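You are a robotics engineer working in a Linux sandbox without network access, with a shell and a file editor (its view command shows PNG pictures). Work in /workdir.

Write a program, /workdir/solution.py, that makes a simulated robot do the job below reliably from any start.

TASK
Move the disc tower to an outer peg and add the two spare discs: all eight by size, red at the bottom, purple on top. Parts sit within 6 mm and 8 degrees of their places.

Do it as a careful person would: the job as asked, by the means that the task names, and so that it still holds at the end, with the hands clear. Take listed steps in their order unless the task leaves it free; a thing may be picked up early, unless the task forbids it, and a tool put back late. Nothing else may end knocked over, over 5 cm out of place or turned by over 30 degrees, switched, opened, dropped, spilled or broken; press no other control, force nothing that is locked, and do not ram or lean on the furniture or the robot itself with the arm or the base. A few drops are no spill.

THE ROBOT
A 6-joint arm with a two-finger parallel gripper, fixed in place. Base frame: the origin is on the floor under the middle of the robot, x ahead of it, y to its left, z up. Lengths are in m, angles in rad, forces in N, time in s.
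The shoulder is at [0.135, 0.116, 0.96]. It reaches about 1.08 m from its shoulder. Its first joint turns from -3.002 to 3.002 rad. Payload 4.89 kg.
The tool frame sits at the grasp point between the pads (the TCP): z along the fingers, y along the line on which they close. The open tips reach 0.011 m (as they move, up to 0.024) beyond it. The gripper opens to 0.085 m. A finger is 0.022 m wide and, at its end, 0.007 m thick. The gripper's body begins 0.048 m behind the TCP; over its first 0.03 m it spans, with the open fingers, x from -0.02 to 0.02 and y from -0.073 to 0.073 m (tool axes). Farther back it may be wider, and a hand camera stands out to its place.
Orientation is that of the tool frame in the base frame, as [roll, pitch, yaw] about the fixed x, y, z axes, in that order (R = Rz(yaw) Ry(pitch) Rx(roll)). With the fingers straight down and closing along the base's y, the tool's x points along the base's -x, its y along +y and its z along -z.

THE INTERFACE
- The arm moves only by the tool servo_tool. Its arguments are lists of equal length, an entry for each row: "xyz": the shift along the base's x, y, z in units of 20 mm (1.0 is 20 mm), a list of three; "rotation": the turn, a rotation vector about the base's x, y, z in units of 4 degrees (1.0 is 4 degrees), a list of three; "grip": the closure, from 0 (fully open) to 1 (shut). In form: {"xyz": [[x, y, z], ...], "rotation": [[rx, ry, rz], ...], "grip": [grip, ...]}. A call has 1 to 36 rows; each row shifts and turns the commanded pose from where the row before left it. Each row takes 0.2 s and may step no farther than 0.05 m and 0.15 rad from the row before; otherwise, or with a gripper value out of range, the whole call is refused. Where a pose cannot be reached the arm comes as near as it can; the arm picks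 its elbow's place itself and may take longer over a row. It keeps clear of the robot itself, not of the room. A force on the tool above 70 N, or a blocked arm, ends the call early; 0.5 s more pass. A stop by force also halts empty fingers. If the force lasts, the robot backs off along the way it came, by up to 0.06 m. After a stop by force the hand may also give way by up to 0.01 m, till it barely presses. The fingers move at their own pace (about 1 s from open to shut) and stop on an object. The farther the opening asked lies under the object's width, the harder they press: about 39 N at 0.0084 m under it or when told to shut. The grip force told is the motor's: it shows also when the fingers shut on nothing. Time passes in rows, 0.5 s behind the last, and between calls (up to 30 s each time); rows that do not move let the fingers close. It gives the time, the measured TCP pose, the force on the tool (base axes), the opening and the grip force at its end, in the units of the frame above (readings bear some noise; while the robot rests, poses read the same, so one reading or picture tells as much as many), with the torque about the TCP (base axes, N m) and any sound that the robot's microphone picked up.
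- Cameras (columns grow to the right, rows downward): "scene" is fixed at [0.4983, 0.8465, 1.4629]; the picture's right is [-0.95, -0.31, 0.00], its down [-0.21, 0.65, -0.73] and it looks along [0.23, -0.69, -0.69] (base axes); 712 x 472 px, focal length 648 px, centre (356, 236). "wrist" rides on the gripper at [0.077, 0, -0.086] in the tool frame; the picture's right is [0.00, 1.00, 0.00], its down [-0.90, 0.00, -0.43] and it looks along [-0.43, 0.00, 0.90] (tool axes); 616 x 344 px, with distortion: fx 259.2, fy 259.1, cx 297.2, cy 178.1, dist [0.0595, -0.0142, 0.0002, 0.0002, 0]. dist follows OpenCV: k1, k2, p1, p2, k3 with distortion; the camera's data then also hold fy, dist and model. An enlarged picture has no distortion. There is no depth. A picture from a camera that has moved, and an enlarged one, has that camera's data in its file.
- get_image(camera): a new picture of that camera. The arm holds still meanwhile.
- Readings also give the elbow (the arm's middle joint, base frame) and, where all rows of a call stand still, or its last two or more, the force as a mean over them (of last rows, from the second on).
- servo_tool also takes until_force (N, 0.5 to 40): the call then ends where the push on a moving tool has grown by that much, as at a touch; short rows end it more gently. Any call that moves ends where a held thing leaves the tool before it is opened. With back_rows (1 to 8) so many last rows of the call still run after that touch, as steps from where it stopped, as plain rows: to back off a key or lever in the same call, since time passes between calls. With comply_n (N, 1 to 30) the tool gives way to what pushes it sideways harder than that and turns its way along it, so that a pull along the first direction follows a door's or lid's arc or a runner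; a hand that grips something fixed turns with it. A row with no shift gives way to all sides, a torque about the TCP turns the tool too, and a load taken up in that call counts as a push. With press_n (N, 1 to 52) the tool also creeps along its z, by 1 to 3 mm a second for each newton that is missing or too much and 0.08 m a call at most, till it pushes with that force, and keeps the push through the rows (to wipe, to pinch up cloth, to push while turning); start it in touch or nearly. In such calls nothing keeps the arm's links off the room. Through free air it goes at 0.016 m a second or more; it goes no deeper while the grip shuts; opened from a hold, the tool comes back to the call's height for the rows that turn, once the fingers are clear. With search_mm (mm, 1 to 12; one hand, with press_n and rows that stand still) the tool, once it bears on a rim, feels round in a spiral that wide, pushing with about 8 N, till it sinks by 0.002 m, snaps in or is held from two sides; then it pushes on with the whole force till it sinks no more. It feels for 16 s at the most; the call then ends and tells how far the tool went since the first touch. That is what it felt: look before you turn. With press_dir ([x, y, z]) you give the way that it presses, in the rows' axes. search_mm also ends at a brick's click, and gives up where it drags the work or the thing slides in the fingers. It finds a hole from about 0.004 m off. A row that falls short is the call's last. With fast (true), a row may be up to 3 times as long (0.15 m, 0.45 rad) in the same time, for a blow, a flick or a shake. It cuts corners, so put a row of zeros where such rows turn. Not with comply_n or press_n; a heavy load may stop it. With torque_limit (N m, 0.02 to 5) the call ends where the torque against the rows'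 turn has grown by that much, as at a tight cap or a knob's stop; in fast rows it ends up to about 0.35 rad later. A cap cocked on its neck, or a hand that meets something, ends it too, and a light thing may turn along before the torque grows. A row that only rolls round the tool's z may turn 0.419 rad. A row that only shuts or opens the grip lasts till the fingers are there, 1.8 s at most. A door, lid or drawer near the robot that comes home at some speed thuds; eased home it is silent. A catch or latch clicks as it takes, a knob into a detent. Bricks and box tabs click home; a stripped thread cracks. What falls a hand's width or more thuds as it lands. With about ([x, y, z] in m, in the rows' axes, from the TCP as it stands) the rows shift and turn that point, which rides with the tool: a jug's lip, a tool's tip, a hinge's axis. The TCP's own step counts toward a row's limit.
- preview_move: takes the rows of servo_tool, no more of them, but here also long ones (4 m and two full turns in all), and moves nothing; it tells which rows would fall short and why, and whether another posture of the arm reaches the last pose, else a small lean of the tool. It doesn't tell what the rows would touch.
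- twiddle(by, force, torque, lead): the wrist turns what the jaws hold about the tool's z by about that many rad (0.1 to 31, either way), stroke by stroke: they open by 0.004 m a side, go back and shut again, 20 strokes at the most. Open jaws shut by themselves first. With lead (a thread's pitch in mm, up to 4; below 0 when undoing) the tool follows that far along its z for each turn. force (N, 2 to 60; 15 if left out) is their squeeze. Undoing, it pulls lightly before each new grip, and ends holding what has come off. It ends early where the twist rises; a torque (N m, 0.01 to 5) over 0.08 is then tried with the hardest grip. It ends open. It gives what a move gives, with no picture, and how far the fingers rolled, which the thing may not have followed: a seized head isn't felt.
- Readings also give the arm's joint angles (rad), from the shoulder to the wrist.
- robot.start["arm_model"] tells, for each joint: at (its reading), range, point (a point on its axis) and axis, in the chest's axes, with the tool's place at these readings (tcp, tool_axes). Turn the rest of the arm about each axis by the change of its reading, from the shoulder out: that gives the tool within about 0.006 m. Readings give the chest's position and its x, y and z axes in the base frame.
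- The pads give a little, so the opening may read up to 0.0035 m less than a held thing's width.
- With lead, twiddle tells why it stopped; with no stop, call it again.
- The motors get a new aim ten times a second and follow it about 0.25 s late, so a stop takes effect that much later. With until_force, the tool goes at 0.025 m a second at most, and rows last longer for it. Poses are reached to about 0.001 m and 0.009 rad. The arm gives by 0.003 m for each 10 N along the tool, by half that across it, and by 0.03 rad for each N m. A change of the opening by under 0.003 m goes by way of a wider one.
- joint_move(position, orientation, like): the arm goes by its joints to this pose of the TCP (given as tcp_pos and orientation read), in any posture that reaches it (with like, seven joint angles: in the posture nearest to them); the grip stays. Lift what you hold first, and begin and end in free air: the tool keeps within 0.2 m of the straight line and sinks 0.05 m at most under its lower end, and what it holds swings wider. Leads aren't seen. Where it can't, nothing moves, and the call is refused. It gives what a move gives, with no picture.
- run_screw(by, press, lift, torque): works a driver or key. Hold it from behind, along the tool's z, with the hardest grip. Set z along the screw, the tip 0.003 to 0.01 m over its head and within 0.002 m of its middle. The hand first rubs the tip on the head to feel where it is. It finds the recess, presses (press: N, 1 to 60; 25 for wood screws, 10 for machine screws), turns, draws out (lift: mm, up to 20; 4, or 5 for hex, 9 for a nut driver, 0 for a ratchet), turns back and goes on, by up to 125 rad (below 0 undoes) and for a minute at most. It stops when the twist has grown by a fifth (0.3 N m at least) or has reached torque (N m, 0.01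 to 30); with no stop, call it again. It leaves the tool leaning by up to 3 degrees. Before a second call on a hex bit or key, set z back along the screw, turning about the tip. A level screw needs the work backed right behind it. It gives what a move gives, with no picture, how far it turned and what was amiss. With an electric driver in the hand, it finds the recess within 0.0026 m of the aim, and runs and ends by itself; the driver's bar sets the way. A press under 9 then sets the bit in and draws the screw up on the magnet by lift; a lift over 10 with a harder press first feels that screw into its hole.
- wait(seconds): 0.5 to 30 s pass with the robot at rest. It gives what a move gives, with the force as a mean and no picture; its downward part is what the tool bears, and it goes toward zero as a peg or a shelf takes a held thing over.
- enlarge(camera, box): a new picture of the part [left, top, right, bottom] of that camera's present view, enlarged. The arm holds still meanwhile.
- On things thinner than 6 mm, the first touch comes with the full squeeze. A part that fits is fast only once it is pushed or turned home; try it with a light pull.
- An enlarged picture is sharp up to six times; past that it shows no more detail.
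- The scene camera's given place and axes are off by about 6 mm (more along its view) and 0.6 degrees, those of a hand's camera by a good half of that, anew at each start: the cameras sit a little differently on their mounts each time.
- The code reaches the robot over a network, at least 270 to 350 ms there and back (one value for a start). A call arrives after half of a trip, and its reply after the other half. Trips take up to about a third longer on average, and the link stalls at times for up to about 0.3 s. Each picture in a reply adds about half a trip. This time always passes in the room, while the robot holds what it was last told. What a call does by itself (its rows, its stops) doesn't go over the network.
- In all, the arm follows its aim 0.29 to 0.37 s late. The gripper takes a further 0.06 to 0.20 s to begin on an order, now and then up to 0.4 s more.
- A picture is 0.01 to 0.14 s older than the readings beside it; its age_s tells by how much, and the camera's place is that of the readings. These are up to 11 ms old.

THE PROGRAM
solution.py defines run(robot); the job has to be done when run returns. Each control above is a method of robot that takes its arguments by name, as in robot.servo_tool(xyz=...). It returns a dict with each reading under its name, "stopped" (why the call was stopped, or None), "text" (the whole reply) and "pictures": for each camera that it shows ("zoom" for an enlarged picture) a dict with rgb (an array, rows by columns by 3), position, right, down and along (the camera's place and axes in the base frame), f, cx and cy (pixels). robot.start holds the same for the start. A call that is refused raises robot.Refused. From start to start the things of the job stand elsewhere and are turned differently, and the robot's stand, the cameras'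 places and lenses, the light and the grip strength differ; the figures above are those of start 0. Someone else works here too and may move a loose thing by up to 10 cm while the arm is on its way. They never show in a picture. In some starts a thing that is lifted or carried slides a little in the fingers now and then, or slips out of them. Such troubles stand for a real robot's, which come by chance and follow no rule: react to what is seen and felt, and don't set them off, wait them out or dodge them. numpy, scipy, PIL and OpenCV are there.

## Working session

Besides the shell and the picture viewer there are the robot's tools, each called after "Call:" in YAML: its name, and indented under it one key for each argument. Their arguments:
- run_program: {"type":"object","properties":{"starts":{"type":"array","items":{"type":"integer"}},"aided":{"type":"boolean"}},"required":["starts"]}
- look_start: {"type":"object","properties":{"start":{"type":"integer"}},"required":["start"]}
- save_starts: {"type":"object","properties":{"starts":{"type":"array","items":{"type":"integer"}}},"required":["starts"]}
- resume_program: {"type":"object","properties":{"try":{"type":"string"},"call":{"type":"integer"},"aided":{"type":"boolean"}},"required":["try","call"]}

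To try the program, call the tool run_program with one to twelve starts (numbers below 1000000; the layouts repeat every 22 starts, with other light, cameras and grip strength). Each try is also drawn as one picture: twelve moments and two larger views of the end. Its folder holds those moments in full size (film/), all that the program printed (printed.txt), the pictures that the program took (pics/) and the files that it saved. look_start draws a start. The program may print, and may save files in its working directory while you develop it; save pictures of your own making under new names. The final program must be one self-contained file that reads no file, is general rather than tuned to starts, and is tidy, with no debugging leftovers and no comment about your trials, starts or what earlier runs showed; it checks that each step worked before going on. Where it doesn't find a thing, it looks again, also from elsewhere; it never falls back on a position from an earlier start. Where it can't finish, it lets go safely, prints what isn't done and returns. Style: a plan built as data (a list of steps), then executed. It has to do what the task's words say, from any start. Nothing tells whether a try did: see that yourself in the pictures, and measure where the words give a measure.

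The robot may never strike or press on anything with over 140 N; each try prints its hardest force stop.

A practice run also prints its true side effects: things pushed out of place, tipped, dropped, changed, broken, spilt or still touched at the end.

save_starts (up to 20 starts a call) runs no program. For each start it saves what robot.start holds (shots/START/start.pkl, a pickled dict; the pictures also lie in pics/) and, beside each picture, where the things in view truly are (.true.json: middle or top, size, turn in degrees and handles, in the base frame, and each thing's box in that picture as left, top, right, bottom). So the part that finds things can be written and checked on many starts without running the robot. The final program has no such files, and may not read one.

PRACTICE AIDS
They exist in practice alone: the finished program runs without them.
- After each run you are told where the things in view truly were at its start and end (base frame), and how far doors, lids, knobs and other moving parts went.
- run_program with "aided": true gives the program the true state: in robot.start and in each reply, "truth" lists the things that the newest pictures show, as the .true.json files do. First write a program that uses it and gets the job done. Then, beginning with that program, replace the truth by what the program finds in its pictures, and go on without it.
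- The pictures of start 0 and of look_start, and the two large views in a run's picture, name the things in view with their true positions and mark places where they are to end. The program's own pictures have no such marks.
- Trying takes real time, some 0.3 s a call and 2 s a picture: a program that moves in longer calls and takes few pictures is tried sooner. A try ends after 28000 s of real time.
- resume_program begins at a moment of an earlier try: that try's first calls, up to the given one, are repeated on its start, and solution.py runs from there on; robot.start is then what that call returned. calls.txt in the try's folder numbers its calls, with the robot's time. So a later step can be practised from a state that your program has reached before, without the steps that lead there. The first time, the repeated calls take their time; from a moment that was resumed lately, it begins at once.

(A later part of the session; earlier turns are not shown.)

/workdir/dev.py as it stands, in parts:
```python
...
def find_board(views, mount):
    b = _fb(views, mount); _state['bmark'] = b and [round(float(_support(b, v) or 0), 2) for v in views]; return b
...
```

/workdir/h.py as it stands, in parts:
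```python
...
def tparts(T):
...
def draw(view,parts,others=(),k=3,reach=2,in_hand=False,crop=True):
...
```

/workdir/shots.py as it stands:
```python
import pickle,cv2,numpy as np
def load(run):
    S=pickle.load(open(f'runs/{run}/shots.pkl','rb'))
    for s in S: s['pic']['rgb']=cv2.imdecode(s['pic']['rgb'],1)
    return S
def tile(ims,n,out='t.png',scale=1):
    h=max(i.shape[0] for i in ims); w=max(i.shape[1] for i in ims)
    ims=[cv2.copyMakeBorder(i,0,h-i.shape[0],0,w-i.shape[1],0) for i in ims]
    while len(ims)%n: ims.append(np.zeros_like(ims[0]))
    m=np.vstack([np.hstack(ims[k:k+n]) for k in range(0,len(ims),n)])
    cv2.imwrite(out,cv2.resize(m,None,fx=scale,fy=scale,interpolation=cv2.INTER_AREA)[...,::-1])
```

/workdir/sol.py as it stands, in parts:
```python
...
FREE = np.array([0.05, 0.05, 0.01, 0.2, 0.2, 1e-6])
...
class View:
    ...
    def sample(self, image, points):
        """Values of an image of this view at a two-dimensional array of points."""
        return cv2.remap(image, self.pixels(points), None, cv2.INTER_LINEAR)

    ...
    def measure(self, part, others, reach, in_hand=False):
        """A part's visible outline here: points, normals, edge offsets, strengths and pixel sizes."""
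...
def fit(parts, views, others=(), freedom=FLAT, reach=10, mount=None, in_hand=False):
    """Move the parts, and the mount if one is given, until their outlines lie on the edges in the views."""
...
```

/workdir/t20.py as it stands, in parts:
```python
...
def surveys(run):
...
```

```bash
cd /workdir && cat src/b_vision.py
```

```text
# ---------------------------------------------------------------- seeing

# How freely a fit may shift (x, y, z) and turn (about x, y, z) a thing.
FLAT = np.array([0.05, 0.05, 1e-6, 1e-6, 1e-6, 0.3])
FREE = np.array([0.05, 0.05, 0.01, 0.2, 0.2, 1e-6])
MOUNT = np.array([0.004, 0.004, 0.004, 0.007, 0.007, 0.007])


def likeness(colours, paint, sheen=False):
    """From 0 to 1, how well each colour (RGB, 0 to 1) matches a paint; with sheen, also a much paler one."""
    hue_low, hue_high, pale, vivid, dark = PAINT[paint]
    pale = min(pale, 0.2) if sheen else pale
    hue, saturation, value = cv2.cvtColor(colours, cv2.COLOR_RGB2HSV).transpose(2, 0, 1)
    hue_off = np.abs((hue - (hue_low + hue_high) / 2 + 180) % 360 - 180) - (hue_high - hue_low) / 2
    misses = hue_off / 8, (pale - saturation) / 0.15, (saturation - vivid) / 0.15, 2.5 * (1 - value / dark)
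    return np.prod([np.clip(1 - miss, 0, 1) for miss in misses], axis=0)


class Mount:
    """A camera's place and axes on its carrier; it starts as stated in a picture and is then fitted."""

    def __init__(self, picture, origin=np.zeros(3), frame=np.eye(3)):
        self.place = frame.T @ (picture["position"] - origin)
        axes = frame.T @ np.array([picture["right"], picture["down"], picture["along"]]).T
        self.axes = Rotation.from_matrix(axes).as_matrix()


class View:
    """A picture, with the pose of its camera's carrier and, for the hand's camera, the fingers' opening."""

    def __init__(self, picture, mount, origin=np.zeros(3), frame=np.eye(3), opening=None):
        self.picture, self.mount, self.origin, self.frame = picture, mount, origin, frame
        self.rgb = cv2.GaussianBlur(np.asarray(picture["rgb"], np.float32) / 255, (0, 0), 0.6)
        self.in_frame = np.zeros(self.rgb.shape[:2], np.uint8)
        self.in_frame[3:-3, 3:-3] = 1
        self.clear = self.in_frame.copy()
        for box in finger_boxes(opening) if opening is not None else ():
            corners = origin + np.array(list(itertools.product(*box.T))) @ frame.T
            hull = cv2.convexHull(self.pixels(corners).astype(np.int32))
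            cv2.fillConvexPoly(self.clear, hull, 0)
            cv2.polylines(self.clear, [hull], True, 0, 15)

    @property
    def eye(self):
        return self.origin + self.frame @ self.mount.place

    @property
    def axes(self):
        return self.frame @ self.mount.axes

    def pixels(self, points):
        camera = self.picture
        local = (points - self.eye) @ self.axes
        x, y = np.moveaxis(np.clip(local[..., :2] / np.maximum(local[..., 2:], 1e-3), -1.6, 1.6), -1, 0)
        k1, k2, p1, p2, k3 = camera.get("dist", np.zeros(5))
        r2 = x * x + y * y
        gain = 1 + r2 * (k1 + r2 * (k2 + r2 * k3))
        u = x * gain + 2 * p1 * x * y + p2 * (r2 + 2 * x * x)
        v = y * gain + 2 * p2 * x * y + p1 * (r2 + 2 * y * y)
        found = np.stack([camera["cx"] + camera["f"] * u, camera["cy"] + camera.get("fy", camera["f"]) * v], axis=-1)
        return np.where(local[..., 2:] > 0, found - 0.5, -99).astype(np.float32)

    def sample(self, image, points):
        """Values of an image of this view at a two-dimensional array of points."""
        return cv2.remap(image, self.pixels(points), None, cv2.INTER_LINEAR)

    def visible(self, points, balls, margin):
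        """Which points no ball hides."""
        rays, centres = unit(points - self.eye), balls[:, :3] - self.eye
        along = np.minimum(rays @ centres.T, np.linalg.norm(points - self.eye, axis=1)[:, None])
        miss2 = np.sum(centres ** 2, axis=1) - 2 * along * (rays @ centres.T) + along ** 2
        return np.all(miss2 > (balls[:, 3] + margin) ** 2, axis=1)

    def edges(self, paint, points, normals, reach, sheen):
        """Along each normal, the offset (px) and strength (0 to 1) of the edge where the paint ends."""
        pixel = (points - self.eye) @ self.axes[:, 2] / self.picture["f"]
        steps = np.arange(-reach - 2.5, reach + 2.6, 0.5)
        colours = self.sample(self.rgb, points[:, None] + (normals * pixel[:, None])[:, None] * steps[:, None])
        burnt_out = np.clip(10 * colours.min(axis=2) - 7.5, 0, 1) * (colours.max(axis=2) > 0.95)
        match = np.maximum(likeness(colours, paint, sheen), 0.5 * burnt_out)
        vivid = 2 * colours - colours.mean(axis=2, keepdims=True)
        slope = np.linalg.norm(vivid[:, 5:-3] - vivid[:, 3:-5], axis=2)
        drop = np.clip(match[:, :-8] - 0.8 * match[:, 8:], 0, 1)
        before, at, after = slope[:, :-2], slope[:, 1:-1], slope[:, 2:]
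        strength = (at >= before) * (at > after) * np.sqrt(np.minimum(at / 0.3, 1)) * drop[:, 1:-1]
        rows, best = np.arange(len(points)), np.argmax(strength / (1 + (steps[5:-5] / reach) ** 2), axis=1)
        nudge = (after - before)[rows, best] / np.maximum((4 * at - 2 * before - 2 * after)[rows, best], 1e-6)
        return steps[5:-5][best] + 0.5 * np.clip(nudge, -0.5, 0.5), np.minimum(strength[rows, best] / 0.4, 1), pixel

    def measure(self, part, others, reach, in_hand=False):
        """A part's visible outline here: points, normals, edge offsets, strengths and pixel sizes."""
        bodies = {name: balls for thing in [*others, part] for name, balls in thing.bodies().items()}
        found = []
        for body, paint, points, normals in part.outline(self.eye):
            balls = np.vstack([np.empty((0, 4))] + [balls for name, balls in bodies.items() if name != body])
            margin = 1.5 * np.linalg.norm(part.centre - self.eye) / self.picture["f"]
            seen = self.sample(self.in_frame if in_hand else self.clear, points[None])[0] > 0
            seen &= self.visible(points, balls, margin)
            if seen.any():
                found.append(np.column_stack([points[seen], normals[seen],
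                                              *self.edges(paint, points[seen], normals[seen], reach, in_hand)]))
        found = np.vstack([np.empty((0, 9))] + found)
        return found[:, :3], found[:, 3:6], *found[:, 6:].T


def fit(parts, views, others=(), freedom=FLAT, reach=10, mount=None, in_hand=False):
    """Move the parts, and the mount if one is given, until their outlines lie on the edges in the views."""
    spread = np.r_[np.tile(freedom, len(parts)), MOUNT]
    total = np.zeros(len(spread))
    for near in (reach, reach, 0.6 * reach, 0.4 * reach, 3, 2, 2):
        near = max(round(near), 2)
        rows, offsets, strengths = [], [], []
        for view in views:
            for slot, part in enumerate(parts):
                around = [thing for thing in [*others, *parts] if thing is not part]
                points, normals, offset, strength, pixel = view.measure(part, around, near, in_hand)
                row = np.zeros((len(points), len(spread)))
                row[:, 6 * slot:6 * slot + 6] = np.c_[normals, np.cross(points - part.centre, normals)]
                if view.mount is mount:
                    row[:, -6:] = -np.c_[normals @ view.axes, np.cross(points - view.eye, normals) @ view.axes]
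                rows.append(row / pixel[:, None] * spread)
                offsets.append(offset)
                strengths.append(strength)
        rows, offsets, strengths = np.vstack(rows), np.hstack(offsets), np.hstack(strengths)
        step = np.zeros(len(spread))
        for scale in (1, 0.5, 0.25, 0.25):
            weighted = rows.T * strengths / (1 + ((offsets - rows @ step) / (scale * near)) ** 2) / (0.3 * near) ** 2
            step = np.linalg.solve(weighted @ rows + np.eye(len(spread)), weighted @ offsets - total)
        total += step
        moves = (step * spread).reshape(-1, 2, 3)
        for part, (shift, twist) in zip(parts, moves):
            part.centre, part.axes = part.centre + shift, turn(twist) @ part.axes
        if mount:
            mount.place, mount.axes = mount.place + mount.axes @ moves[-1, 0], mount.axes @ turn(moves[-1, 1])


def support(part, view, others=(), slack=1.0, least=0.25, in_hand=False):
    """The share of a part's visible outline that lies within `slack` pixels of an edge of its paint.

    None if less than the share `least` of the outline is in view.
    """
    _, _, offset, strength, _ = view.measure(part, others, max(2, round(1.5 * slack)), in_hand)
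    whole = sum(len(points) for _, _, points, _ in part.outline(view.eye))
    return np.mean(strength * (np.abs(offset) < slack)) if len(offset) >= least * whole else None


def top_grid(centre, height, half, cell):
    """A square grid of points at a height over the table."""
    ticks = cell * np.arange(-round(half / cell), round(half / cell) + 1)
    x, y = np.meshgrid(ticks, ticks)
    return np.dstack([x + centre[0], y + centre[1], np.full_like(x, TABLE + height)])


def stand_out(image, beyond):
    """How much more paint lies just within a shape than just outside; `beyond` is the distance from its edge."""
    inside, around = (beyond < -0.002) & (beyond > -0.02), (beyond > 0.005) & (beyond < 0.014)
    return cv2.filter2D(image, -1, inside / inside.sum() - around / around.sum())


def guesses(name, view):
    """The board or a disc, put wherever the table shows a patch of its paint and shape; best first."""
    sight = view.axes[:, 2]
    grid = top_grid(view.eye + sight * (view.eye[2] - TABLE) / max(-sight[2], 0.5), 0.01, 0.6, 0.004)
    patch = top_grid(np.zeros(2), 0, 0.13, 0.004)[..., :2]
    painted = view.sample(likeness(view.rgb, "plank" if name == "board" else name), grid)
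    if name == "board":
        tan = likeness(view.rgb, "peg")
        pegs = np.mean([view.sample(tan, grid + height * UP) for height in np.arange(0.02, 0.13, 0.02)], axis=0)
        yaws = np.radians(np.arange(0, 180, 4))
        folded = [np.abs(patch @ turn(yaw * UP)[:2, :2]) for yaw in yaws]
        scores = [stand_out(painted, np.max(local - PLANK[:2] / 2, axis=2))
                  + stand_out(pegs, np.linalg.norm(local - [PEG_PITCH, 0], axis=2) - PEG_RADIUS - 0.001)
                  for local in folded]
    else:
        yaws, scores = [0.0], [stand_out(painted, np.linalg.norm(patch, axis=2) - RADIUS[name])]
    score, best_yaw = np.max(scores, axis=0), np.argmax(scores, axis=0)
    found = []
    while len(found) < 3 and score.max() > 0.25:
        cell = np.unravel_index(np.argmax(score), score.shape)
        x, y, _ = grid[cell]
        found.append(Board([x, y, TABLE], turn(yaws[best_yaw[cell]] * UP)) if name == "board"
                     else Disc(name, [x, y, TABLE + RIM]))
        score[np.linalg.norm(grid - grid[cell], axis=2) < 0.04] = 0
    return found


def sightings(name, views):
    """The guesses whose outline roughly fits the view they came from, best first."""
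    found = []
    for view in views:
        for part in guesses(name, view):
            fit([part], [view])
            found.append((support(part, view, slack=3, least=0.6) or 0, part))
    return [part for mark, part in sorted(found, key=lambda pair: -pair[0]) if mark > 0.45]


def paint_share(disc, view):
    """How well the side of a level disc that faces the camera shows its paint."""
    ahead = np.arctan2(*(view.eye - disc.centre)[1::-1])
    rim = disc.centre + (disc.radius - 0.001) * heading(ahead + np.linspace(-0.9, 0.9, 7)) + 0.003 * UP
    return likeness(view.sample(view.rgb, rim[None]), disc.name).mean()


def seat_guesses(name, views, board):
    """The disc, put on those seats of the pegs that show its paint best."""
    seated = [Disc(name, board.seat(index, level)) for index in (-1, 0, 1) for level in range(len(DISCS))]
    shares = [np.mean([paint_share(disc, view) for view in views]) for disc in seated]
    return [seated[slot] for slot in np.argsort(shares)[::-1][:3] if shares[slot] > 0.2]


def find_board(views, mount):
    """The board as the views agree on it, or None. Fits the mount too, and tries rivals one peg along."""
    stated = best_mount = mount.place, mount.axes
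    best, best_mark = None, 0.45
    for seen in sightings("board", views[-2:] + views[:1])[:3]:
        for board in (Board(seen.peg(index, 0), seen.axes) for index in (-1, 0, 1)):
            mount.place, mount.axes = stated
            fit([board], views, mount=mount)
            mark = np.median([support(board, view) or 0 for view in views])
            if mark > best_mark:
                best, best_mark, best_mount = board, mark, (mount.place, mount.axes)
    mount.place, mount.axes = best_mount
    return best


def credit(disc, views, board, others):
    """From 0 to 1, how well the views bear out that a disc is where it was fitted."""
    marks = {view: mark for view in views if (mark := support(disc, view, others, least=0.15)) is not None}
    if board.seat_of(disc):
        marks = sorted((2 * mark + paint_share(disc, view)) / 3 for view, mark in marks.items())
        return np.mean(marks[-3:]) if marks else 0
    rays = np.array([unit(view.eye - disc.centre) for view, mark in marks.items() if mark > 0.6]).reshape(-1, 3)
    from_two_sides = np.min(rays @ rays.T, initial=1) < np.cos(0.2)
    off_table = disc.centre[2] - TABLE - RIM - (disc.radius - RIM) * np.sin(disc.lean())
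    propped = any(np.linalg.norm((thing.centre - disc.centre)[:2]) < (0.14 if thing is board else 0.06)
                  for thing in others)
    at_rest = -0.004 < off_table < (0.15 if propped else 0.008)
    return np.median(list(marks.values())) if from_two_sides and at_rest else 0


def find_disc(name, views, board, others):
    """The disc as the views agree on it, or None."""
    starts = seat_guesses(name, views, board)
    for disc in (disc for view in views for disc in guesses(name, view)):
        if all(np.linalg.norm(disc.centre - start.centre) > 0.008 for start in starts):
            starts.append(disc)
    best, best_mark = None, 0.6
    for disc in starts:
        fit([disc], views, others, FREE)
        if (mark := credit(disc, views, board, others)) > best_mark:
            best, best_mark = disc, mark
    return best


class Tabletop:
    """Where the table is bare and where tall things stand, round the board.

    The top is of glass. What shows through it or is mirrored in it shifts from view to view, so a place
    is empty if any one view sees it smooth. The table's frame shows as clutter and bounds the bare area.
    """

    CELL = 0.002

    def __init__(self, views, board, discs):
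        grid = top_grid(board.centre, 0.002, 0.36, self.CELL)
        off_board = np.max(np.abs((grid - board.centre) @ board.axes)[..., :2] - PLANK[:2] / 2, axis=2)
        cluttered = (self.contrasts(views, grid)[0] > 0.11) & (off_board > 0.012)
        cluttered = cv2.morphologyEx(cluttered.astype(np.uint8), cv2.MORPH_OPEN, np.ones((3, 3)))
        room = cv2.distanceTransform(1 - cluttered, cv2.DIST_L2, 5) * self.CELL
        labels = cv2.connectedComponents((room > 0.014).astype(np.uint8))[1]
        bare = labels == labels[len(grid) // 2, len(grid) // 2]
        self.spots, self.room = grid[::4, ::4][bare[::4, ::4]] + (RIM - 0.002) * UP, room[::4, ::4][bare[::4, ::4]]
        raised = self.contrasts(views, grid + 0.06 * UP)
        tall = (raised[0] > 0.4) & np.isfinite(raised[1]) & (off_board > 0.06)
        for disc in discs:
            tall &= np.linalg.norm(grid - disc.centre, axis=2) > disc.radius + 0.02
        tall = grid[::8, ::8][cv2.blur(tall.astype(np.float32), (9, 9))[::8, ::8] > 0.3]
        self.tall = as_balls(np.vstack([tall + height * UP for height in (0.02, 0.05, 0.08)]), 0.015)

    @staticmethod
    def contrasts(views, grid):
        """The local contrast at each point in each view, least first; infinite where a view can't tell."""
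        window, layers = np.ones((7, 7)), []
        for view in views:
            grey = view.sample(view.rgb, grid).mean(axis=2)
            usable = cv2.erode(view.sample(view.clear, grid) * (grey < 0.93), window) > 0
            shade = cv2.GaussianBlur(np.log(grey + 0.06), (0, 0), 0.7)
            layers.append(np.where(usable, cv2.morphologyEx(shade, cv2.MORPH_GRADIENT, window), np.inf))
        return np.sort(layers, axis=0)
```

```bash
cd /workdir && cat src/c_motion.py src/d_job.py
```

```text
# ---------------------------------------------------------------- reaching and moving

ARM_ROOT = np.array([0.06, 0.0, 0.96])  # on the first joint's axis, at the shoulder's height
CRUISE = TABLE + PEG_TOP + 0.036  # with the TCP this high, hand and disc clear the pegs
WORK_TILT = np.radians(45)  # leans the gripper's body away from the peg that a disc slides along
GRIP_DEPTH = 0.008  # of the pads' lowest corner under a disc's middle
FINGER_PLAY = 0.012  # how much wider than a disc the fingers open, and how much narrower they are told to shut


class Trouble(Exception):
    """A step did not go as expected."""


class Stance(NamedTuple):
    """The fingers point along the azimuth and lean by the tilt from straight down; they close level."""

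    azimuth: float
    tilt: float

    def frame(self):
        ahead, sin, cos = heading(self.azimuth), np.sin(self.tilt), np.cos(self.tilt)
        return np.array([-cos * ahead - sin * UP, np.cross(UP, ahead), sin * ahead - cos * UP]).T

    def pinch(self, name):
        """Where in the tool frame a disc's middle is to be gripped."""
        inset = GRIP_DEPTH / (np.sin(self.tilt) + np.cos(self.tilt))
        return np.array([0.011 - inset, 0, fingertip(2 * RADIUS[name]) - inset])

    def tcp_for(self, name, centre):
        return centre - self.frame() @ self.pinch(name)


def bearing(point):
    return np.arctan2(point[..., 1] - ARM_ROOT[1], point[..., 0] - ARM_ROOT[0])


def at_height(point, z):
    return np.array([point[0], point[1], z])


def wrist_links(tcp, frame):
    """The two ends of the wrist's first link, with the tool at this pose."""
    last = tcp - 0.242 * frame[:, 2]
    offset = np.arcsin(0.134 / max(np.linalg.norm((last - ARM_ROOT)[:2]), 0.134))
    across = heading(bearing(last) - offset + np.pi / 2)
    outer = last - 0.1 * unit(np.cross(frame[:, 2], across))
    return outer, outer - 0.134 * across


def spare_reach(tcp, frame):
    return 0.817 - np.linalg.norm(wrist_links(tcp, frame)[1] - ARM_ROOT)


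def clearance(tcp, frame, opening, balls):
    """The least gap between the hand or wrist and any of the balls."""
    boxes, local = hand_boxes(opening), ((balls[:, :3] - tcp) @ frame)[:, None]
    hand = np.linalg.norm(np.maximum(np.maximum(boxes[:, 0] - local, local - boxes[:, 1]), 0), axis=2).min(axis=1)
    wrist = np.linalg.norm(balls[:, None, :3] - np.linspace(*wrist_links(tcp, frame), 3), axis=2).min(axis=1) - 0.065
    return np.min(np.minimum(hand, wrist) - balls[:, 3], initial=1.0)


class Arm:
    """The robot's controls in metres and radians.

    Rows are steps of the commanded pose, which is not told and which the arm follows only to a millimetre
    or so. It is tracked here as a running mean of the readings.
    """

    def __init__(self, robot):
        self.robot, self.closure, self.held = robot, 0.0, None
        self.read(robot.start)
        self.aim, self.aim_frame, self.readings = self.tcp, self.frame, 1
        self.mount = Mount(robot.start["pictures"]["wrist"], self.tcp, self.frame)

    def read(self, reply):
        self.tcp = np.array(reply["tcp_pos"])
        self.frame = Rotation.from_euler("xyz", reply["orientation"]).as_matrix()
        self.opening, self.squeeze, self.stopped = reply["width"], reply["finger_force"], reply.get("stopped")

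    def send(self, shifts, twists, **options):
        self.read(self.robot.servo_tool(xyz=(np.array(shifts) / 0.02).tolist(),
                                        rotation=(np.degrees(twists) / 4).tolist(),
                                        grip=[self.closure] * len(shifts), **options))

    def stance(self):
        _, across, along = self.aim_frame.T
        swing = np.arctan2(-across[0], across[1]) - bearing(self.aim)
        azimuth = bearing(self.aim) + (swing + np.pi) % (2 * np.pi) - np.pi
        return Stance(azimuth, np.arctan2(along @ heading(azimuth), -along[2]))

    def move(self, tcp, stance, step=0.03, touch=None):
        """Go straight to a pose, or until a touch of so many newtons; True if the hand got there."""
        start = self.stance()
        count = 1 + int(max(np.linalg.norm(tcp - self.aim) / step, np.linalg.norm(np.subtract(stance, start)) / 0.1))
        frames = [self.aim_frame] + [Stance(*pair).frame() for pair in np.linspace(start, stance, count + 1)[1:]]
        twists = [Rotation.from_matrix(new @ old.T).as_rotvec() for old, new in zip(frames, frames[1:])]
        shifts, rest = [(tcp - self.aim) / count] * count, [np.zeros(3)] * (0 if touch else 2)
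        shifts, twists, options = shifts + rest, twists + rest, {"until_force": touch} if touch else {}
        for first in range(0, len(shifts), 36):
            self.send(shifts[first:first + 36], twists[first:first + 36], **options)
            if self.stopped:
                break
        arrived = not self.stopped and np.linalg.norm(self.tcp - tcp) < 0.012
        self.readings = min(self.readings + 1, 5) if arrived else 1
        self.aim = tcp + (self.tcp - tcp) / self.readings
        self.aim_frame = turn(Rotation.from_matrix(self.frame @ frames[-1].T).as_rotvec() / self.readings) @ frames[-1]
        self.check_hold()
        return arrived

    def settle(self, tcp, tolerance):
        """Nudge the hand until it reads within the tolerance (x, y, z) of a place close by."""
        for _ in range(5):
            if np.all(np.abs(tcp - self.tcp) < tolerance):
                break
            nudge = 0.7 * np.clip(tcp - self.tcp, -0.005, 0.005)
            self.send([nudge], [np.zeros(3)])
            self.aim = self.aim + nudge
            self.check_hold()

    def rise(self):
        """Go straight up to where the hand clears the pegs; True if it got there."""
        return self.aim[2] > CRUISE - 0.004 or self.move(at_height(self.aim, CRUISE), self.stance(), step=0.015)

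    def travel(self, tcp, stance):
        """Go to a pose by way of the free air over the pegs, or to its place there if it lies lower."""
        if not (self.rise() and self.move(at_height(tcp, max(tcp[2], CRUISE)), stance)):
            raise Trouble(f"the hand did not get to its place ({self.stopped or 'out of reach'})")

    def set_opening(self, opening):
        self.closure = float(np.clip(1 - opening / FULL_OPENING, 0, 1))
        self.send([np.zeros(3)], [np.zeros(3)])

    def holds(self, name):
        return self.squeeze > 5 and -0.005 < self.opening - 2 * RADIUS[name] < 0.003

    def check_hold(self):
        if self.held and not self.holds(self.held):
            name = self.held
            self.open_for(name)
            raise Trouble(f"the {name} disc has slipped out of the fingers")

    def open_for(self, name):
        self.held = None
        self.set_opening(2 * RADIUS[name] + FINGER_PLAY)

    def grip(self, name):
        self.set_opening(2 * RADIUS[name] - FINGER_PLAY)
        if not self.holds(name):
            self.open_for(name)
            raise Trouble(f"the fingers missed the {name} disc")
        self.held = name

    def look(self, box=None):
        """A view from the hand's camera, enlarged if a box is given."""
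        if box is None:
            picture = self.robot.get_image(camera="wrist")["pictures"]["wrist"]
        else:
            picture = self.robot.enlarge(camera="wrist", box=box)["pictures"]["zoom"]
        return View(picture, self.mount, self.tcp, self.frame, self.opening)

    def look_at(self, target, swing, tilt, distance):
        """Take the camera to face a point, from more aslant or farther off if need be, and look."""
        sight = self.mount.place + distance * self.mount.axes @ [0, -0.14, 0.99]
        for tilt in np.linspace(tilt, WORK_TILT, 16):
            stance = Stance(bearing(target) + swing, tilt)
            tcp = target - stance.frame() @ sight
            tcp[2] = max(tcp[2], CRUISE + 0.015)
            if spare_reach(tcp, stance.frame()) > 0.02:
                break
        while spare_reach(tcp, stance.frame()) < 0.02:
            tcp = tcp - 0.01 * unit(tcp - at_height(ARM_ROOT, CRUISE + 0.015))
        self.travel(tcp, stance)
        return self.look()


# ---------------------------------------------------------------- the job

# Viewpoints as (swing round the target, tilt of the hand, distance).
ALL_ROUND = [(0.0, 0.0, 0.48), (-0.7, 0.1, 0.3), (-0.55, 0.7, 0.28), (0.55, 0.7, 0.28), (0.7, 0.1, 0.3)]
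TWO_SIDES = [(-0.4, 0.0, 0.38), (0.4, 0.0, 0.38)]
SWINGS = np.radians(np.arange(-105, 106, 3))  # of the hand's azimuth from the bearing of its target
WIDE_SWINGS = np.radians(np.arange(-165, 156, 4))
ANY_TILT = (WORK_TILT, 0.6, 0.45, 0.25, 0.1, 0.0, -0.2)
HOVER = 0.045 * UP  # from here the camera has a disc on the table well in view
MOST_TROUBLES = 14


class Step(NamedTuple):
    action: str
    disc: str


class Job:
    """What is known of the board and the discs, and the actions that change it."""

    def __init__(self, robot):
        self.robot, self.arm = robot, Arm(robot)
        self.scene_mount = Mount(robot.start["pictures"]["scene"])
        self.board, self.discs, self.tabletop = None, {}, None
        self.mishaps = []  # where, and with which azimuth of the hand, something went wrong

    # -------- looking

    def others(self, part):
        return [thing for thing in [self.board, *self.discs.values()] if thing is not part]

    def scene_places(self, name):
        """Where the scene camera sees something like this part."""
        view = View(self.robot.get_image(camera="scene")["pictures"]["scene"], self.scene_mount)
        return [part.centre for part in sightings(name, [view])]

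    def board_places(self):
        """Where to look for the board: where it last was, where the scene camera has it, then all about."""
        if self.board:
            yield self.board.centre
        yield from self.scene_places("board")[:2]
        for angle in (0.4, 0.0, 0.8, -0.4, -0.8):
            view = self.arm.look_at(at_height(ARM_ROOT + 0.75 * heading(angle), TABLE), *ALL_ROUND[0])
            yield from [board.centre for board in sightings("board", [view])[:1]]

    def disc_places(self, name):
        """Where to look for a disc that the views of the board don't show."""
        yield from [place for place in self.scene_places(name) if np.linalg.norm(place - self.board.centre) < 0.6]
        for swing in (2.1, -1.6, 0.8, -0.5, np.pi):
            yield self.board.centre + 0.25 * heading(bearing(self.board.centre) + swing)

    def look_round_board(self):
        """Look at the board from all round, which also shows how the camera sits on the hand."""
        for place in self.board_places():
            for _ in range(3):
                views = [self.arm.look_at(at_height(place, TABLE + 0.06), *viewpoint) for viewpoint in ALL_ROUND]
                board = find_board(views, self.arm.mount)
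                if board is None:
                    break
                if np.linalg.norm(board.centre - place) < 0.03:
                    self.board = board
                    return views
                place = board.centre
        raise Trouble("the board was not found")

    def locate(self, name, views):
        """Enter a disc among those known, if the views show it."""
        if disc := find_disc(name, views, self.board, self.others(None)):
            self.discs[name] = self.levelled(disc)
        return disc is not None

    def survey(self):
        """Find the board and every disc anew."""
        views = self.look_round_board()
        self.discs = {}
        missing = [name for name in reversed(DISCS) if not self.locate(name, views)]
        for name in missing:
            places = self.disc_places(name)
            while not self.locate(name, views) and (place := next(places, None)) is not None:
                views += [self.arm.look_at(at_height(place, TABLE), *viewpoint) for viewpoint in TWO_SIDES]
        lying = [disc for disc in self.discs.values() if self.on_table(disc)]
        fit([self.board, *lying], views, [d for d in self.discs.values() if d not in lying], reach=3, mount=self.arm.mount)
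        self.tabletop = Tabletop(views, self.board, self.discs.values())

    def levelled(self, disc):
        """The disc set exactly level, if it is nearly so at a height where it can lie."""
        heights = [TABLE + RIM] + [self.board.seat(0, level)[2] for level in range(len(DISCS))]
        nearest = min(heights, key=lambda z: abs(z - disc.centre[2]))
        if abs(nearest - disc.centre[2]) < 0.002 and disc.lean() * (disc.radius - RIM) < 0.0015:
            return Disc(disc.name, at_height(disc.centre, nearest))
        return disc

    @staticmethod
    def on_table(disc):
        return abs(disc.centre[2] - TABLE - RIM) < 0.0005 and disc.lean() < 0.01

    def track_disc(self, disc, view, reach=12):
        """Refit a disc that should be close by; how far it has moved."""
        before, others = disc.centre, self.others(disc)
        fit([disc], [view], others, FLAT if disc.lean() < 0.01 else FREE, reach)
        if (support(disc, view, others, slack=1.5) or 0) < 0.5:
            raise Trouble(f"the {disc.name} disc is not where it was expected")
        return np.linalg.norm(disc.centre - before)

    def track_board(self, view):
        """Refit the board, and with it the discs on its pegs; how far its outer pegs have moved."""
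        before = self.board
        load = [disc for disc in self.discs.values() if disc.name != self.arm.held and before.seat_of(disc)]
        board, others = Board(before.centre, before.axes, load), [d for d in self.discs.values() if d not in load]
        fit([board], [view], others, reach=12)
        if (support(board, view, others, slack=2, least=0.08) or 0) < 0.45:
            raise Trouble("the board is not where it was expected")
        for disc, moved in zip(load, board.load()):
            disc.centre = moved.centre
        self.board = Board(board.centre, board.axes)
        return max(np.linalg.norm(board.peg(index, 0) - before.peg(index, 0)) for index in (-1, 1))

    def track(self, disc, view):
        """Refit a disc, by way of the board if it is on a peg; how far it has moved."""
        if not self.board.seat_of(disc):
            return self.track_disc(disc, view)
        before = disc.centre
        self.track_board(view)
        return np.linalg.norm(disc.centre - before)

    def check_between_fingers(self, disc):
        view = self.arm.look()
        if self.track(disc, view) > 0.004 or paint_share(disc, view) < 0.3:
            raise Trouble(f"the {disc.name} disc is not in its place between the fingers")

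    def track_held(self, view):
        """Measure how the held disc sits in the fingers."""
        arm, name = self.arm, self.arm.held
        disc = self.discs[name] = Disc(name, arm.tcp + arm.frame @ arm.stance().pinch(name))
        fit([disc], [view], freedom=FREE, reach=16, in_hand=True)
        outline = view.pixels(disc.outline(view.eye)[0][2])
        zoom = arm.look([int(edge) for edge in (*outline.min(axis=0) - 20, *outline.max(axis=0) + 20)])
        scale = zoom.picture["f"] / view.picture["f"]
        fit([disc], [zoom], freedom=FREE, reach=3 * scale, in_hand=True)
        if (support(disc, zoom, slack=0.7 * scale, in_hand=True) or 0) < 0.4:
            return None
        return disc

    # -------- choosing

    def target_peg(self):
        """The outer peg that the largest disc is on, or else the one nearer to the robot."""
        for index in (-1, 1):
            if DISCS[0] in self.discs and self.board.seat_of(self.discs[DISCS[0]]) == (index, 0):
                return index
        return min((-1, 1), key=lambda index: np.linalg.norm(self.board.peg(index, 0) - ARM_ROOT))

    def obstacles(self, name, extra=()):
        parts = [*self.others(self.discs.get(name)), *extra]
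        return np.vstack([balls for part in parts for balls in part.bodies().values()])

    def cost(self, name, centre, stance, balls):
        """How awkward it is to hold a disc at a place in this stance; infinite if it can't be done."""
        frame, tcp, opening = stance.frame(), stance.tcp_for(name, centre), 2 * RADIUS[name] + FINGER_PLAY
        spare = min(spare_reach(tcp, frame), spare_reach(at_height(tcp, CRUISE), frame))
        if spare < 0.006:
            return np.inf
        gap = clearance(tcp, frame, opening, balls[balls[:, 2] + balls[:, 3] > centre[2] - RIM + 0.002])
        if gap < 0.002:
            return np.inf
        tall_gap = clearance(tcp, frame, opening, self.tabletop.tall)
        failed = sum(np.exp(-np.sum(((tcp - place)[:2] / 0.04) ** 2) - ((stance.azimuth - azimuth) / 0.4) ** 2)
                     for place, azimuth in self.mishaps)
        return (0.25 * (stance.azimuth - bearing(centre)) ** 2 + 150 * max(0.012 - gap, 0)
                + 10 * max(0.03 - spare, 0) + 30 * max(0.04 - tall_gap, 0) + failed)

    def best_stance(self, disc, tilts=(WORK_TILT,), swings=SWINGS):
        """(cost, stance) for gripping a disc; on a leaning one the fingers close along its level diameter."""
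        balls, rated = self.obstacles(disc.name), []
        for stance in (Stance(bearing(disc.centre) + swing, tilt) for tilt in tilts for swing in swings):
            uneven = abs(stance.frame()[:, 1] @ disc.axes[:, 2])
            cost = self.cost(disc.name, disc.centre, stance, balls) + 8 * uneven + abs(stance.tilt - WORK_TILT)
            rated.append((cost, stance))
        return min(rated)

    def parking_place(self, name, tilt):
        """A bare spot near the board, and a stance that will serve there both now and later."""
        spots, radius = self.tabletop.spots, RADIUS[name]
        balls = self.obstacles(name)
        apart = np.min(np.linalg.norm(spots[:, None, :2] - balls[:, :2], axis=2) - balls[:, 3], axis=1) - radius
        room = self.tabletop.room - radius
        price = (5 * np.linalg.norm(spots - self.board.centre, axis=1) + 30 * np.maximum(0.03 - room, 0)
                 + 30 * np.maximum(0.025 - apart, 0))
        rank, peg = DISCS.index(name), self.target_peg()
        pile = [Disc(below, self.board.seat(peg, level)) for level, below in enumerate(DISCS[:rank])]
        balls = self.obstacles(name, pile)
        waiting = [(disc, self.best_stance(disc, swings=SWINGS[::5])) for disc in self.discs.values()
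                   if self.on_table(disc) and DISCS.index(disc.name) < rank]
        best = np.inf, None, None
        for slot in np.argsort(price):
            if price[slot] > best[0]:
                break
            if room[slot] < 0.006 or apart[slot] < 0.012:
                continue
            parked = Disc(name, spots[slot]).bodies()[name]
            blocks = sum(self.cost(disc.name, disc.centre, stance, parked) > cost + 0.1 for disc, (cost, stance) in waiting)
            for swing in SWINGS[10:-10:5]:
                stance = Stance(bearing(spots[slot]) + swing, tilt)
                cost = price[slot] + blocks + self.cost(name, spots[slot], stance, balls)
                if cost < best[0]:
                    best = cost, spots[slot], stance
        if best[1] is None:
            raise Trouble(f"there is no room to put the {name} disc down")
        return best[1:]

    # -------- handling

    def lower(self, tcp, stance, step=0.01, touch=4):
        """Go down through what should be free air, stopping at any touch."""
        if not self.arm.move(tcp, stance, step, touch):
            raise Trouble(f"the way down was not free ({self.arm.stopped or 'out of reach'})")

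    def pick(self, name, *choices):
        """Grip a disc, in the best stance among the choices, and lift it clear of the pegs."""
        arm, disc = self.arm, self.discs[name]
        arm.open_for(name)
        for _ in range(3):
            cost, stance = self.best_stance(disc, *choices)
            if cost == np.inf:
                raise Trouble(f"the hand can't get at the {name} disc")
            arm.travel(stance.tcp_for(name, disc.centre), stance)
            if not self.board.seat_of(disc):
                self.lower(stance.tcp_for(name, disc.centre + HOVER), stance)
            if self.track(disc, arm.look()) < 0.003:
                break
        grip_at = stance.tcp_for(name, disc.centre)
        self.lower(grip_at, stance)
        self.check_between_fingers(disc)
        arm.settle(grip_at, [0.0012, 0.0012, 0.0007])
        arm.grip(name)
        arm.rise()

    def set_down(self, tcp, stance, early):
        """Lower the held disc onto its support, which it may meet by so much early, and let go."""
        arm = self.arm
        self.lower(tcp + (early + 0.001) * UP, stance)
        if arm.move(tcp - 0.006 * UP, stance, step=0.0007, touch=2.5):
            raise Trouble(f"the {arm.held} disc met no support")
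        arm.open_for(arm.held)

    def put_on_table(self, spot, stance):
        arm, name = self.arm, self.arm.held
        early = 0.005 + (RADIUS[name] - RIM) * np.sin(self.discs[name].lean())
        arm.travel(stance.tcp_for(name, spot), stance)
        self.set_down(stance.tcp_for(name, spot), stance, early)
        disc = self.discs[name] = Disc(name, spot)
        arm.move(stance.tcp_for(name, spot + HOVER), stance, step=0.015)
        self.track_disc(disc, arm.look(), reach=20)

    def put_on_peg(self, peg, level):
        """Thread the held disc on a peg; False, with the disc still held, if it sits too badly for that."""
        arm, name = self.arm, self.arm.held
        for _ in range(4):
            cost, stance = self.best_stance(Disc(name, self.board.seat(peg, level)))
            if cost == np.inf:
                raise Trouble("the hand can't get at the peg")
            arm.travel(stance.tcp_for(name, self.board.peg(peg, PEG_TOP)), stance)
            view = arm.look()
            disc = self.track_held(view)
            if self.track_board(view) > 0.004:
                continue
            if disc is None or disc.lean() > 0.2:
                return False
            grip = disc.centre - arm.tcp
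            if np.linalg.norm(grip - stance.frame() @ stance.pinch(name)) > 0.006:
                return False
            over = self.board.peg(peg, PEG_TOP + RIM + 0.005) - grip
            self.lower(over, stance)
            arm.settle(over, [0.0008, 0.0008, 0.002])
            if arm.move(over - 0.022 * UP, stance, step=0.002, touch=3):
                self.set_down(self.board.seat(peg, level) - grip, stance, early=0.004)
                self.discs[name] = Disc(name, self.board.seat(peg, level))
                self.check_between_fingers(self.discs[name])
                return True
        return False

    # -------- the steps of the plan

    def park(self, name):
        if self.best_stance(self.discs[name])[0] < 2:
            self.pick(name)
        else:
            self.pick(name, ANY_TILT, WIDE_SWINGS)
        self.put_on_table(*self.parking_place(name, self.arm.stance().tilt))

    def stack(self, name):
        if self.best_stance(self.discs[name])[0] > 2:
            self.park(name)
        for _ in range(3):
            self.pick(name)
            if self.put_on_peg(self.target_peg(), DISCS.index(name)):
                return
            self.put_on_table(*self.parking_place(name, WORK_TILT))
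        raise Trouble(f"the {name} disc would not go on the peg")

    def unstacked(self):
        """The discs from the first that is not in its final place upward."""
        peg = self.target_peg()
        for level, name in enumerate(DISCS):
            disc = self.discs.get(name)
            if disc is None or self.board.seat_of(disc) != (peg, level) or disc.lean() > 0.14:
                return DISCS[level:]
        return []

    def plan(self):
        """The steps that remain: clear the pegs from the top down, then stack as far as discs were found."""
        remaining = self.unstacked()
        astray = [self.discs[name] for name in remaining if name in self.discs and not self.on_table(self.discs[name])]
        return ([Step("park", disc.name) for disc in sorted(astray, key=lambda disc: -disc.centre[2])]
                + [Step("stack", name) for name in itertools.takewhile(self.discs.__contains__, remaining)])

    def note(self, trouble):
        print(f"Trouble: {trouble}.")
        self.mishaps.append((self.arm.aim, self.arm.stance().azimuth))

    def free_hand(self):
        """Put down whatever is still held, if need be just where the hand is, and rise."""
        arm = self.arm
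        for attempt in range(5):
            try:
                if arm.held and attempt < 3:
                    self.put_on_table(*self.parking_place(arm.held, arm.stance().tilt))
                elif arm.held:
                    arm.move(at_height(arm.aim, TABLE), arm.stance(), step=0.003, touch=3)
                    arm.open_for(arm.held)
                arm.rise()
                return
            except (Trouble, self.robot.Refused) as trouble:
                self.note(trouble)


def run(robot):
    job = Job(robot)
    actions = {"park": job.park, "stack": job.stack}
    for _ in range(MOST_TROUBLES):
        try:
            job.survey()
            plan = job.plan()
            if not plan:
                break
            for step in plan:
                actions[step.action](step.disc)
        except (Trouble, robot.Refused) as trouble:
            job.note(trouble)
            job.free_hand()
    job.free_hand()
    remaining = job.unstacked() if job.board else DISCS
    if remaining:
        missing = [name for name in DISCS if name not in job.discs]
        print(f"Not done. Not stacked: {', '.join(remaining)}. Not found: {', '.join(missing) or 'none'}.")
    else:
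        print("Done: all eight discs are on an outer peg, by size.")
```

```bash
cd /workdir && cat t22.py t20.py rp.py h.py; ls runs; python t22.py 017_start37 1 "small green"
```

```text
from t20 import *
run,k,name=sys.argv[1],int(sys.argv[2]),sys.argv[3]
i,V,T,mount=list(surveys(run))[k]; V=V[:5]; b=find_board(V,mount); P=tparts(T); P.pop('board'); d=P.pop(name); oth=[b,*P.values()]
print(i,d.centre,T[name+' disc']['tilt']); fit([d],V,oth,FREE); print(d.centre,d.lean(),[support(d,v,oth,least=.15) for v in V],credit(d,V,b,oth),[[g.centre.round(2).tolist() for g in guesses(name,v)] for v in V])
cv2.imwrite('t.png',tile([draw(v,[d],oth,k=1,crop=False) for v in V],3)[...,::-1]) if 0 else cv2.imwrite('t.png',np.vstack([np.hstack([draw(v,[d],oth,k=1,crop=False) for v in W]) for W in (V[:3],V[2:])])[...,::-1])
# run the new survey code on the recorded all-round views of runs
from h import *
import rp,sys
def surveys(run):
    R=rp.records(run); out=[]
    idx=[int(l.split('#')[1].split()[0]) for l in open(f'runs/{run}/log.txt') if 'SURVEY' in l]
    s=R[0][2]; F0=Rotation.from_euler('xyz',s['orientation']).as_matrix()
    mount=Mount(s['pictures']['wrist'],np.array(s['tcp_pos']),F0)
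    for i in idx:
        J=[]; j=i
        while j>1 and (R[j][0]=='get_image'):
            if R[j][1]['camera']=='scene': j-=1; continue
            J.append(j); j-=1
            while R[j][0]=='servo_tool' and np.any(R[j][1]['xyz']) and R[j][2]['tcp_pos'][2]>.965 and j>0 and 'until_force' not in R[j][1]: j-=1
        J=J[::-1]
        if len(J)>5 and R[J[0]-1][2]['tcp_pos'][2]<.965: J=J[1:]
        V=[View(R[j][2]['pictures']['wrist'],mount,np.array(R[j-1][2]['tcp_pos']),Rotation.from_euler('xyz',R[j-1][2]['orientation']).as_matrix(),R[j-1][2]['width']) for j in J]
        T={}
        for j in J: T.update({t['name']:t for t in R[j][2].get('truth',[])})
        yield i,V,T,mount
if __name__=='__main__':
  for run in sys.argv[1:]:
    for i,V,T,mount in list(surveys(run))[:3]:
        t=time.process_time(); b=find_board(V[:5],mount)
        if b is None: print(run,i,len(V),'NO BOARD'); continue
        s=f"{run} {i} n{len(V)} b{np.median([support(b,v) or 0 for v in V[:5]]):.2f}/{np.linalg.norm((b.centre-T['wooden peg board']['centre'])[:2])*1e3:.1f} t{time.process_time()-t:.0f}"
        others=[b]
        for n in reversed(DISCS):
            d=find_disc(n,V[:5],b,others)
            if d is None: s+=f' {n}:NONE'; continue
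            e=np.linalg.norm(d.centre-T[n+' disc']['centre'])*1e3 if n+' disc' in T else np.nan
            s+=f" {credit(d,V[:5],b,others):.2f}".replace('0.','.')+(f'/{e:.0f}!' if not e<2.5 else ''); others.append(d)
        print(s,f't{time.process_time()-t:.0f}',flush=True)
"""replay helpers"""
import pickle,sys,cv2,numpy as np
def records(run):
    R=pickle.load(open(f'runs/{run}/rec.pkl','rb'))
    for n,k,o in R:
        for p in (o.get('pictures') or {}).values(): p['rgb']=cv2.imdecode(p['rgb'],1)
    return R
class Stop(BaseException): pass
class Fake:
    class Refused(Exception): pass
    def __init__(s,R,upto): s.R=R; s.i=0; s.upto=upto; s.start=R[0][2]
    def __getattr__(s,n):
        def call(**k):
            s.i+=1
            if s.i>s.upto or s.i>=len(s.R): raise Stop
            assert s.R[s.i][0]==n,(s.i,n,s.R[s.i][0]); return s.R[s.i][2]
        return call
def replay(run,upto,src=None):
    """state of the program as it was run, just before call upto+1"""
    G={}; code=open(src or f'runs/{run}/solution.py').read().split('# ======== development')[0]; exec(code,G); jobs=[]
    init=G['Job'].__init__
    def new(s,r): init(s,r); jobs.append(s)
    G['Job'].__init__=new; R=records(run)
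    try: G['run'](Fake(R,upto))
    except Stop: pass
    return jobs[0],R,G
import numpy as np,cv2,pickle,json,time
exec(open('sol.py').read())
from shots import load,tile
def corners(p,R,w):
    import itertools
    return [p+np.array(list(itertools.product(*b.T)))@R.T for b in finger_boxes(w)]
def mkview(s,mount): return View(s['pic'],mount,s['p'],s['R'],s['w']) if s['cam']=='wrist' else View(s['pic'],mount)
def tparts(T):
    out={}
    if 'wooden peg board' in T:
        b=T['wooden peg board']; out['board']=Board(np.r_[b['centre'][:2],TABLE],turn(UP*np.radians(b['yaw'])))
    for n in DISCS:
        if n+' disc' in T:
            c=np.array(T[n+' disc']['centre'],float)
            if abs(c[2]-TABLE-RIM)<.0011: c[2]=TABLE+RIM
            else:
                l=(c[2]-TABLE-PLANK[2]-RIM)/THICK
                if abs(l-round(l))<.07: c[2]=TABLE+PLANK[2]+RIM+THICK*round(l)
            out[n]=Disc(n,c)
    return out
def draw(view,parts,others=(),k=3,reach=2,in_hand=False,crop=True):
    im=cv2.resize(view.picture['rgb'],None,fx=k,fy=k,interpolation=cv2.INTER_CUBIC); im[cv2.resize(view.clear,None,fx=k,fy=k)==0]//=2; A=[]
    for p in parts:
        P,N,o,s,px=view.measure(p,[q for q in [*others,*parts] if q is not p],reach,in_hand)
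        if not len(P): continue
        uv=(view.pixels(P)+.5)*k-.5; A.append(uv)
        for u,a,b in zip(uv,o,s): cv2.circle(im,(int(u[0]*16),int(u[1]*16)),20,(0,255,255) if abs(a)<1 and b>.5 else (255,0,255),-1,16,4)
    if crop and A:
        A=np.vstack(A); lo=np.maximum(A.min(0)-20,0).astype(int); hi=(A.max(0)+20).astype(int); im=im[lo[1]:hi[1],lo[0]:hi[0]]
    return im
002_start1
004_start2
005_start11
006_start11
007_start0
007_start13
007_start14
007_start3
008_start8
009_start8
010_start13
010_start14
010_start18
010_start3
010_start5
010_start7
011_start13
011_start14
011_start3
011_start5
012_start0
012_start1
012_start10
012_start11
012_start12
012_start13
012_start2
012_start4
012_start6
012_start7
012_start8
012_start9
013_start0
013_start13
014_start1
014_start13
014_start14
014_start2
015_start26
015_start28
015_start29
015_start30
015_start31
015_start32
015_start33
015_start34
016_start37
016_start38
016_start39
016_start40
017_start37
017_start41
017_start42
017_start43
39 [0.767    0.392    0.787675] 0
[0.76650661 0.39214384 0.78788811] 0.04822794221398076 [np.float64(0.6674351338297129), np.float64(0.5453712777234614), np.float64(0.5987840131856501), None, None] 0 [[[0.77, 0.39, 0.79], [1.42, 0.88, 0.79], [1.25, 1.05, 0.79]], [[0.77, 0.39, 0.79], [1.13, 0.53, 0.79], [0.97, 0.37, 0.79]], [[0.77, 0.39, 0.79], [0.77, 0.57, 0.79], [0.8, 0.53, 0.79]], [[0.75, 0.6, 0.79], [0.61, 0.91, 0.79]], []]
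```

View /workdir/t.png

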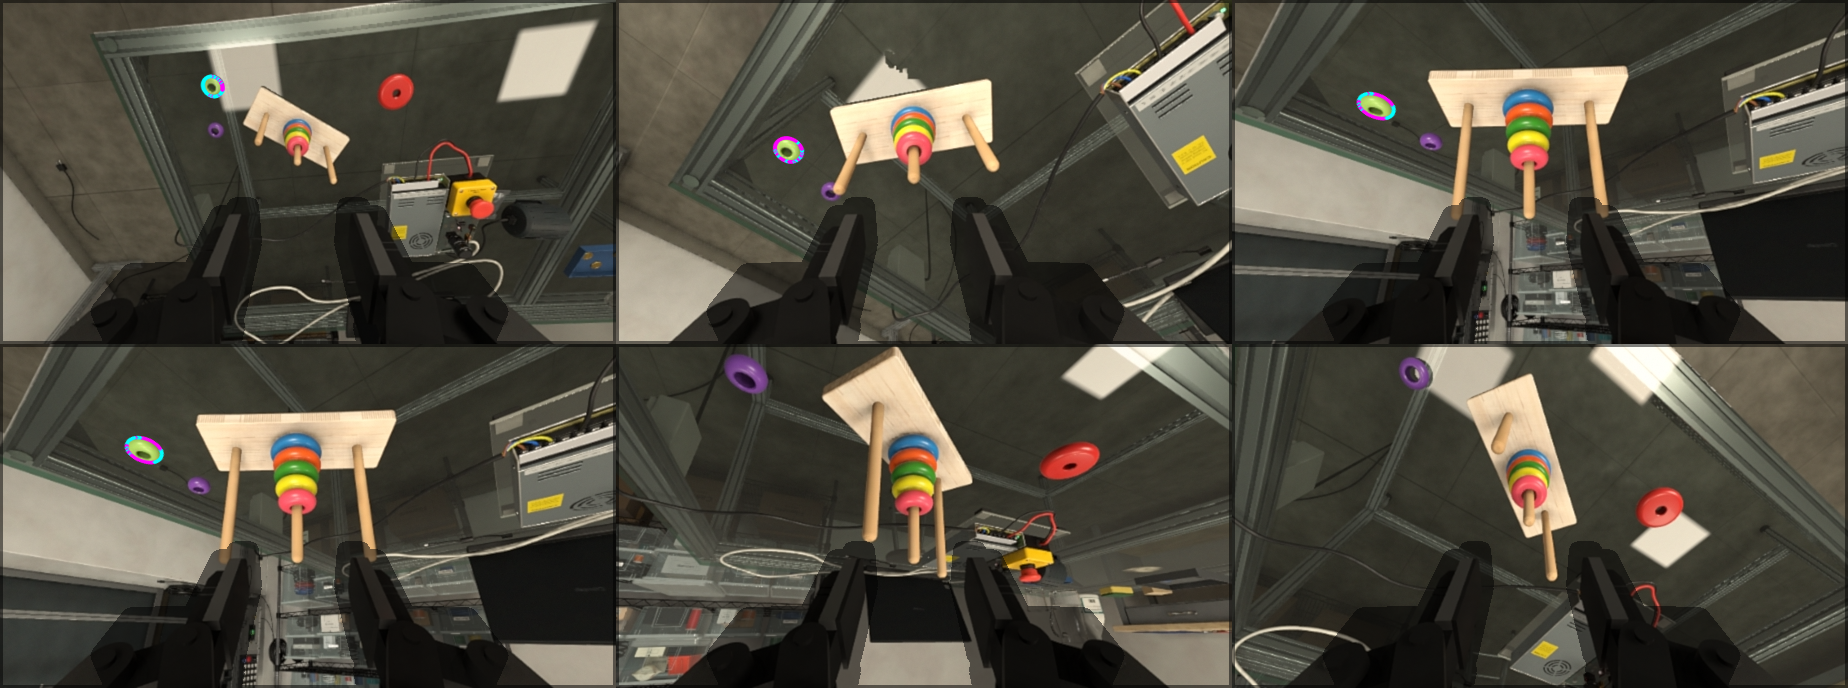

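```bash
cd /workdir && cat > t23.py <<'E'
from t20 import *
run,k,name=sys.argv[1],int(sys.argv[2]),sys.argv[3]
i,V,T,mount=list(surveys(run))[k]; V=V[:5]; b=find_board(V,mount); P=tparts(T); P.pop('board'); d=P.pop(name); oth=[b,*P.values()]
fit([d],V,oth,FREE)
np.set_printoptions(linewidth=220,precision=2,suppress=True)
ims=[]
for v in V[:3]:
    Pp,N,o,s,px=v.measure(d,oth,2)
    print('off',o[::4]); print('str',s[::4])
    for t in (-2,3):
        c=v.sample(v.rgb,(Pp+N*px[:,None]*t)[None]); h=cv2.cvtColor(c,cv2.COLOR_RGB2HSV)[0][::4]; print(t,'h',h[:,0].round(0)); print(t,'s',h[:,1]); print(t,'v',h[:,2])
    ims.append(cv2.resize(draw(v,[d],oth,k=10),(500,500)))
cv2.imwrite('t.png',np.hstack(ims)[...,::-1])
E
python t23.py 017_start37 1 "small green"
```

```text
off [-0.17 -0.03 -0.04 -0.18  0.12  0.06 -0.1  -0.14 -0.82  0.51  1.37  1.74  2.06 -0.52 -0.24 -0.36]
str [1.   1.   1.   0.84 0.67 0.59 0.68 0.8  0.75 1.   1.   1.   1.   1.   1.   0.73]
-2 h [79. 80. 79. 79. 79. 79. 79. 78. 78. 78. 79. 79. 79. 79. 79. 79.]
-2 s [0.5  0.51 0.5  0.48 0.47 0.46 0.48 0.5  0.51 0.51 0.5  0.49 0.48 0.43 0.45 0.49]
-2 v [0.71 0.7  0.69 0.7  0.71 0.72 0.7  0.68 0.66 0.67 0.72 0.76 0.8  0.84 0.82 0.75]
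3 h [57. 59. 61. 64. 62. 65. 62. 62. 45. 44. 46. 48. 51. 49. 47. 61.]
3 s [0.19 0.2  0.22 0.22 0.24 0.23 0.22 0.21 0.16 0.14 0.13 0.13 0.12 0.13 0.15 0.2 ]
3 v [0.19 0.19 0.19 0.2  0.2  0.2  0.2  0.21 0.53 0.78 0.79 0.75 0.73 0.72 0.48 0.19]
off [ 0.04  0.15  0.17  0.14  0.17  0.05  0.05 -0.02 -0.38 -0.27 -0.16 -0.58 -0.07  0.11  0.02 -0.3 ]
str [0.5  0.5  0.5  0.5  0.5  0.5  0.48 0.47 0.46 0.44 0.98 0.42 0.55 0.5  0.5  0.5 ]
-2 h [79. 79. 79. 79. 79. 79. 79. 79. 79. 80. 79. 79. 78. 78. 78. 78.]
-2 s [0.5  0.51 0.51 0.5  0.49 0.5  0.52 0.52 0.52 0.53 0.53 0.53 0.51 0.51 0.47 0.45]
-2 v [0.9  0.89 0.88 0.84 0.8  0.8  0.76 0.7  0.67 0.64 0.61 0.66 0.76 0.8  0.86 0.91]
3 h [63. 60. 59. 65. 62. 61. 60. 64. 59. 62. 57. 54. 62. 60. 62. 58.]
3 s [0.22 0.22 0.21 0.22 0.22 0.22 0.22 0.23 0.22 0.2  0.2  0.2  0.21 0.22 0.21 0.22]
3 v [0.23 0.24 0.25 0.25 0.25 0.25 0.25 0.24 0.25 0.26 0.26 0.27 0.27 0.25 0.24 0.24]
off [-0.33 -0.33 -0.14  0.02  0.05 -0.27 -0.3  -0.04  0.07 -0.09 -0.47 -0.12  0.43  0.12  0.15 -0.18]
str [0.52 0.5  0.57 0.5  0.5  0.5  0.5  0.81 0.98 0.74 0.36 0.39 0.45 0.48 0.49 0.99]
-2 h [79. 79. 79. 79. 78. 79. 79. 79. 79. 79. 79. 79. 79. 79. 80. 80.]
-2 s [0.5  0.49 0.5  0.49 0.45 0.49 0.5  0.52 0.53 0.55 0.54 0.54 0.54 0.53 0.52 0.52]
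-2 v [0.8  0.83 0.83 0.74 0.76 0.78 0.79 0.73 0.65 0.58 0.59 0.64 0.72 0.76 0.76 0.77]
3 h [60. 60. 63. 61. 61. 62. 61. 57. 56. 60. 63. 63. 61. 62. 61. 59.]
3 s [0.21 0.19 0.21 0.22 0.21 0.2  0.19 0.21 0.2  0.19 0.21 0.23 0.24 0.22 0.2  0.2 ]
3 v [0.23 0.24 0.25 0.24 0.25 0.25 0.26 0.22 0.25 0.26 0.25 0.25 0.25 0.25 0.25 0.24]
```

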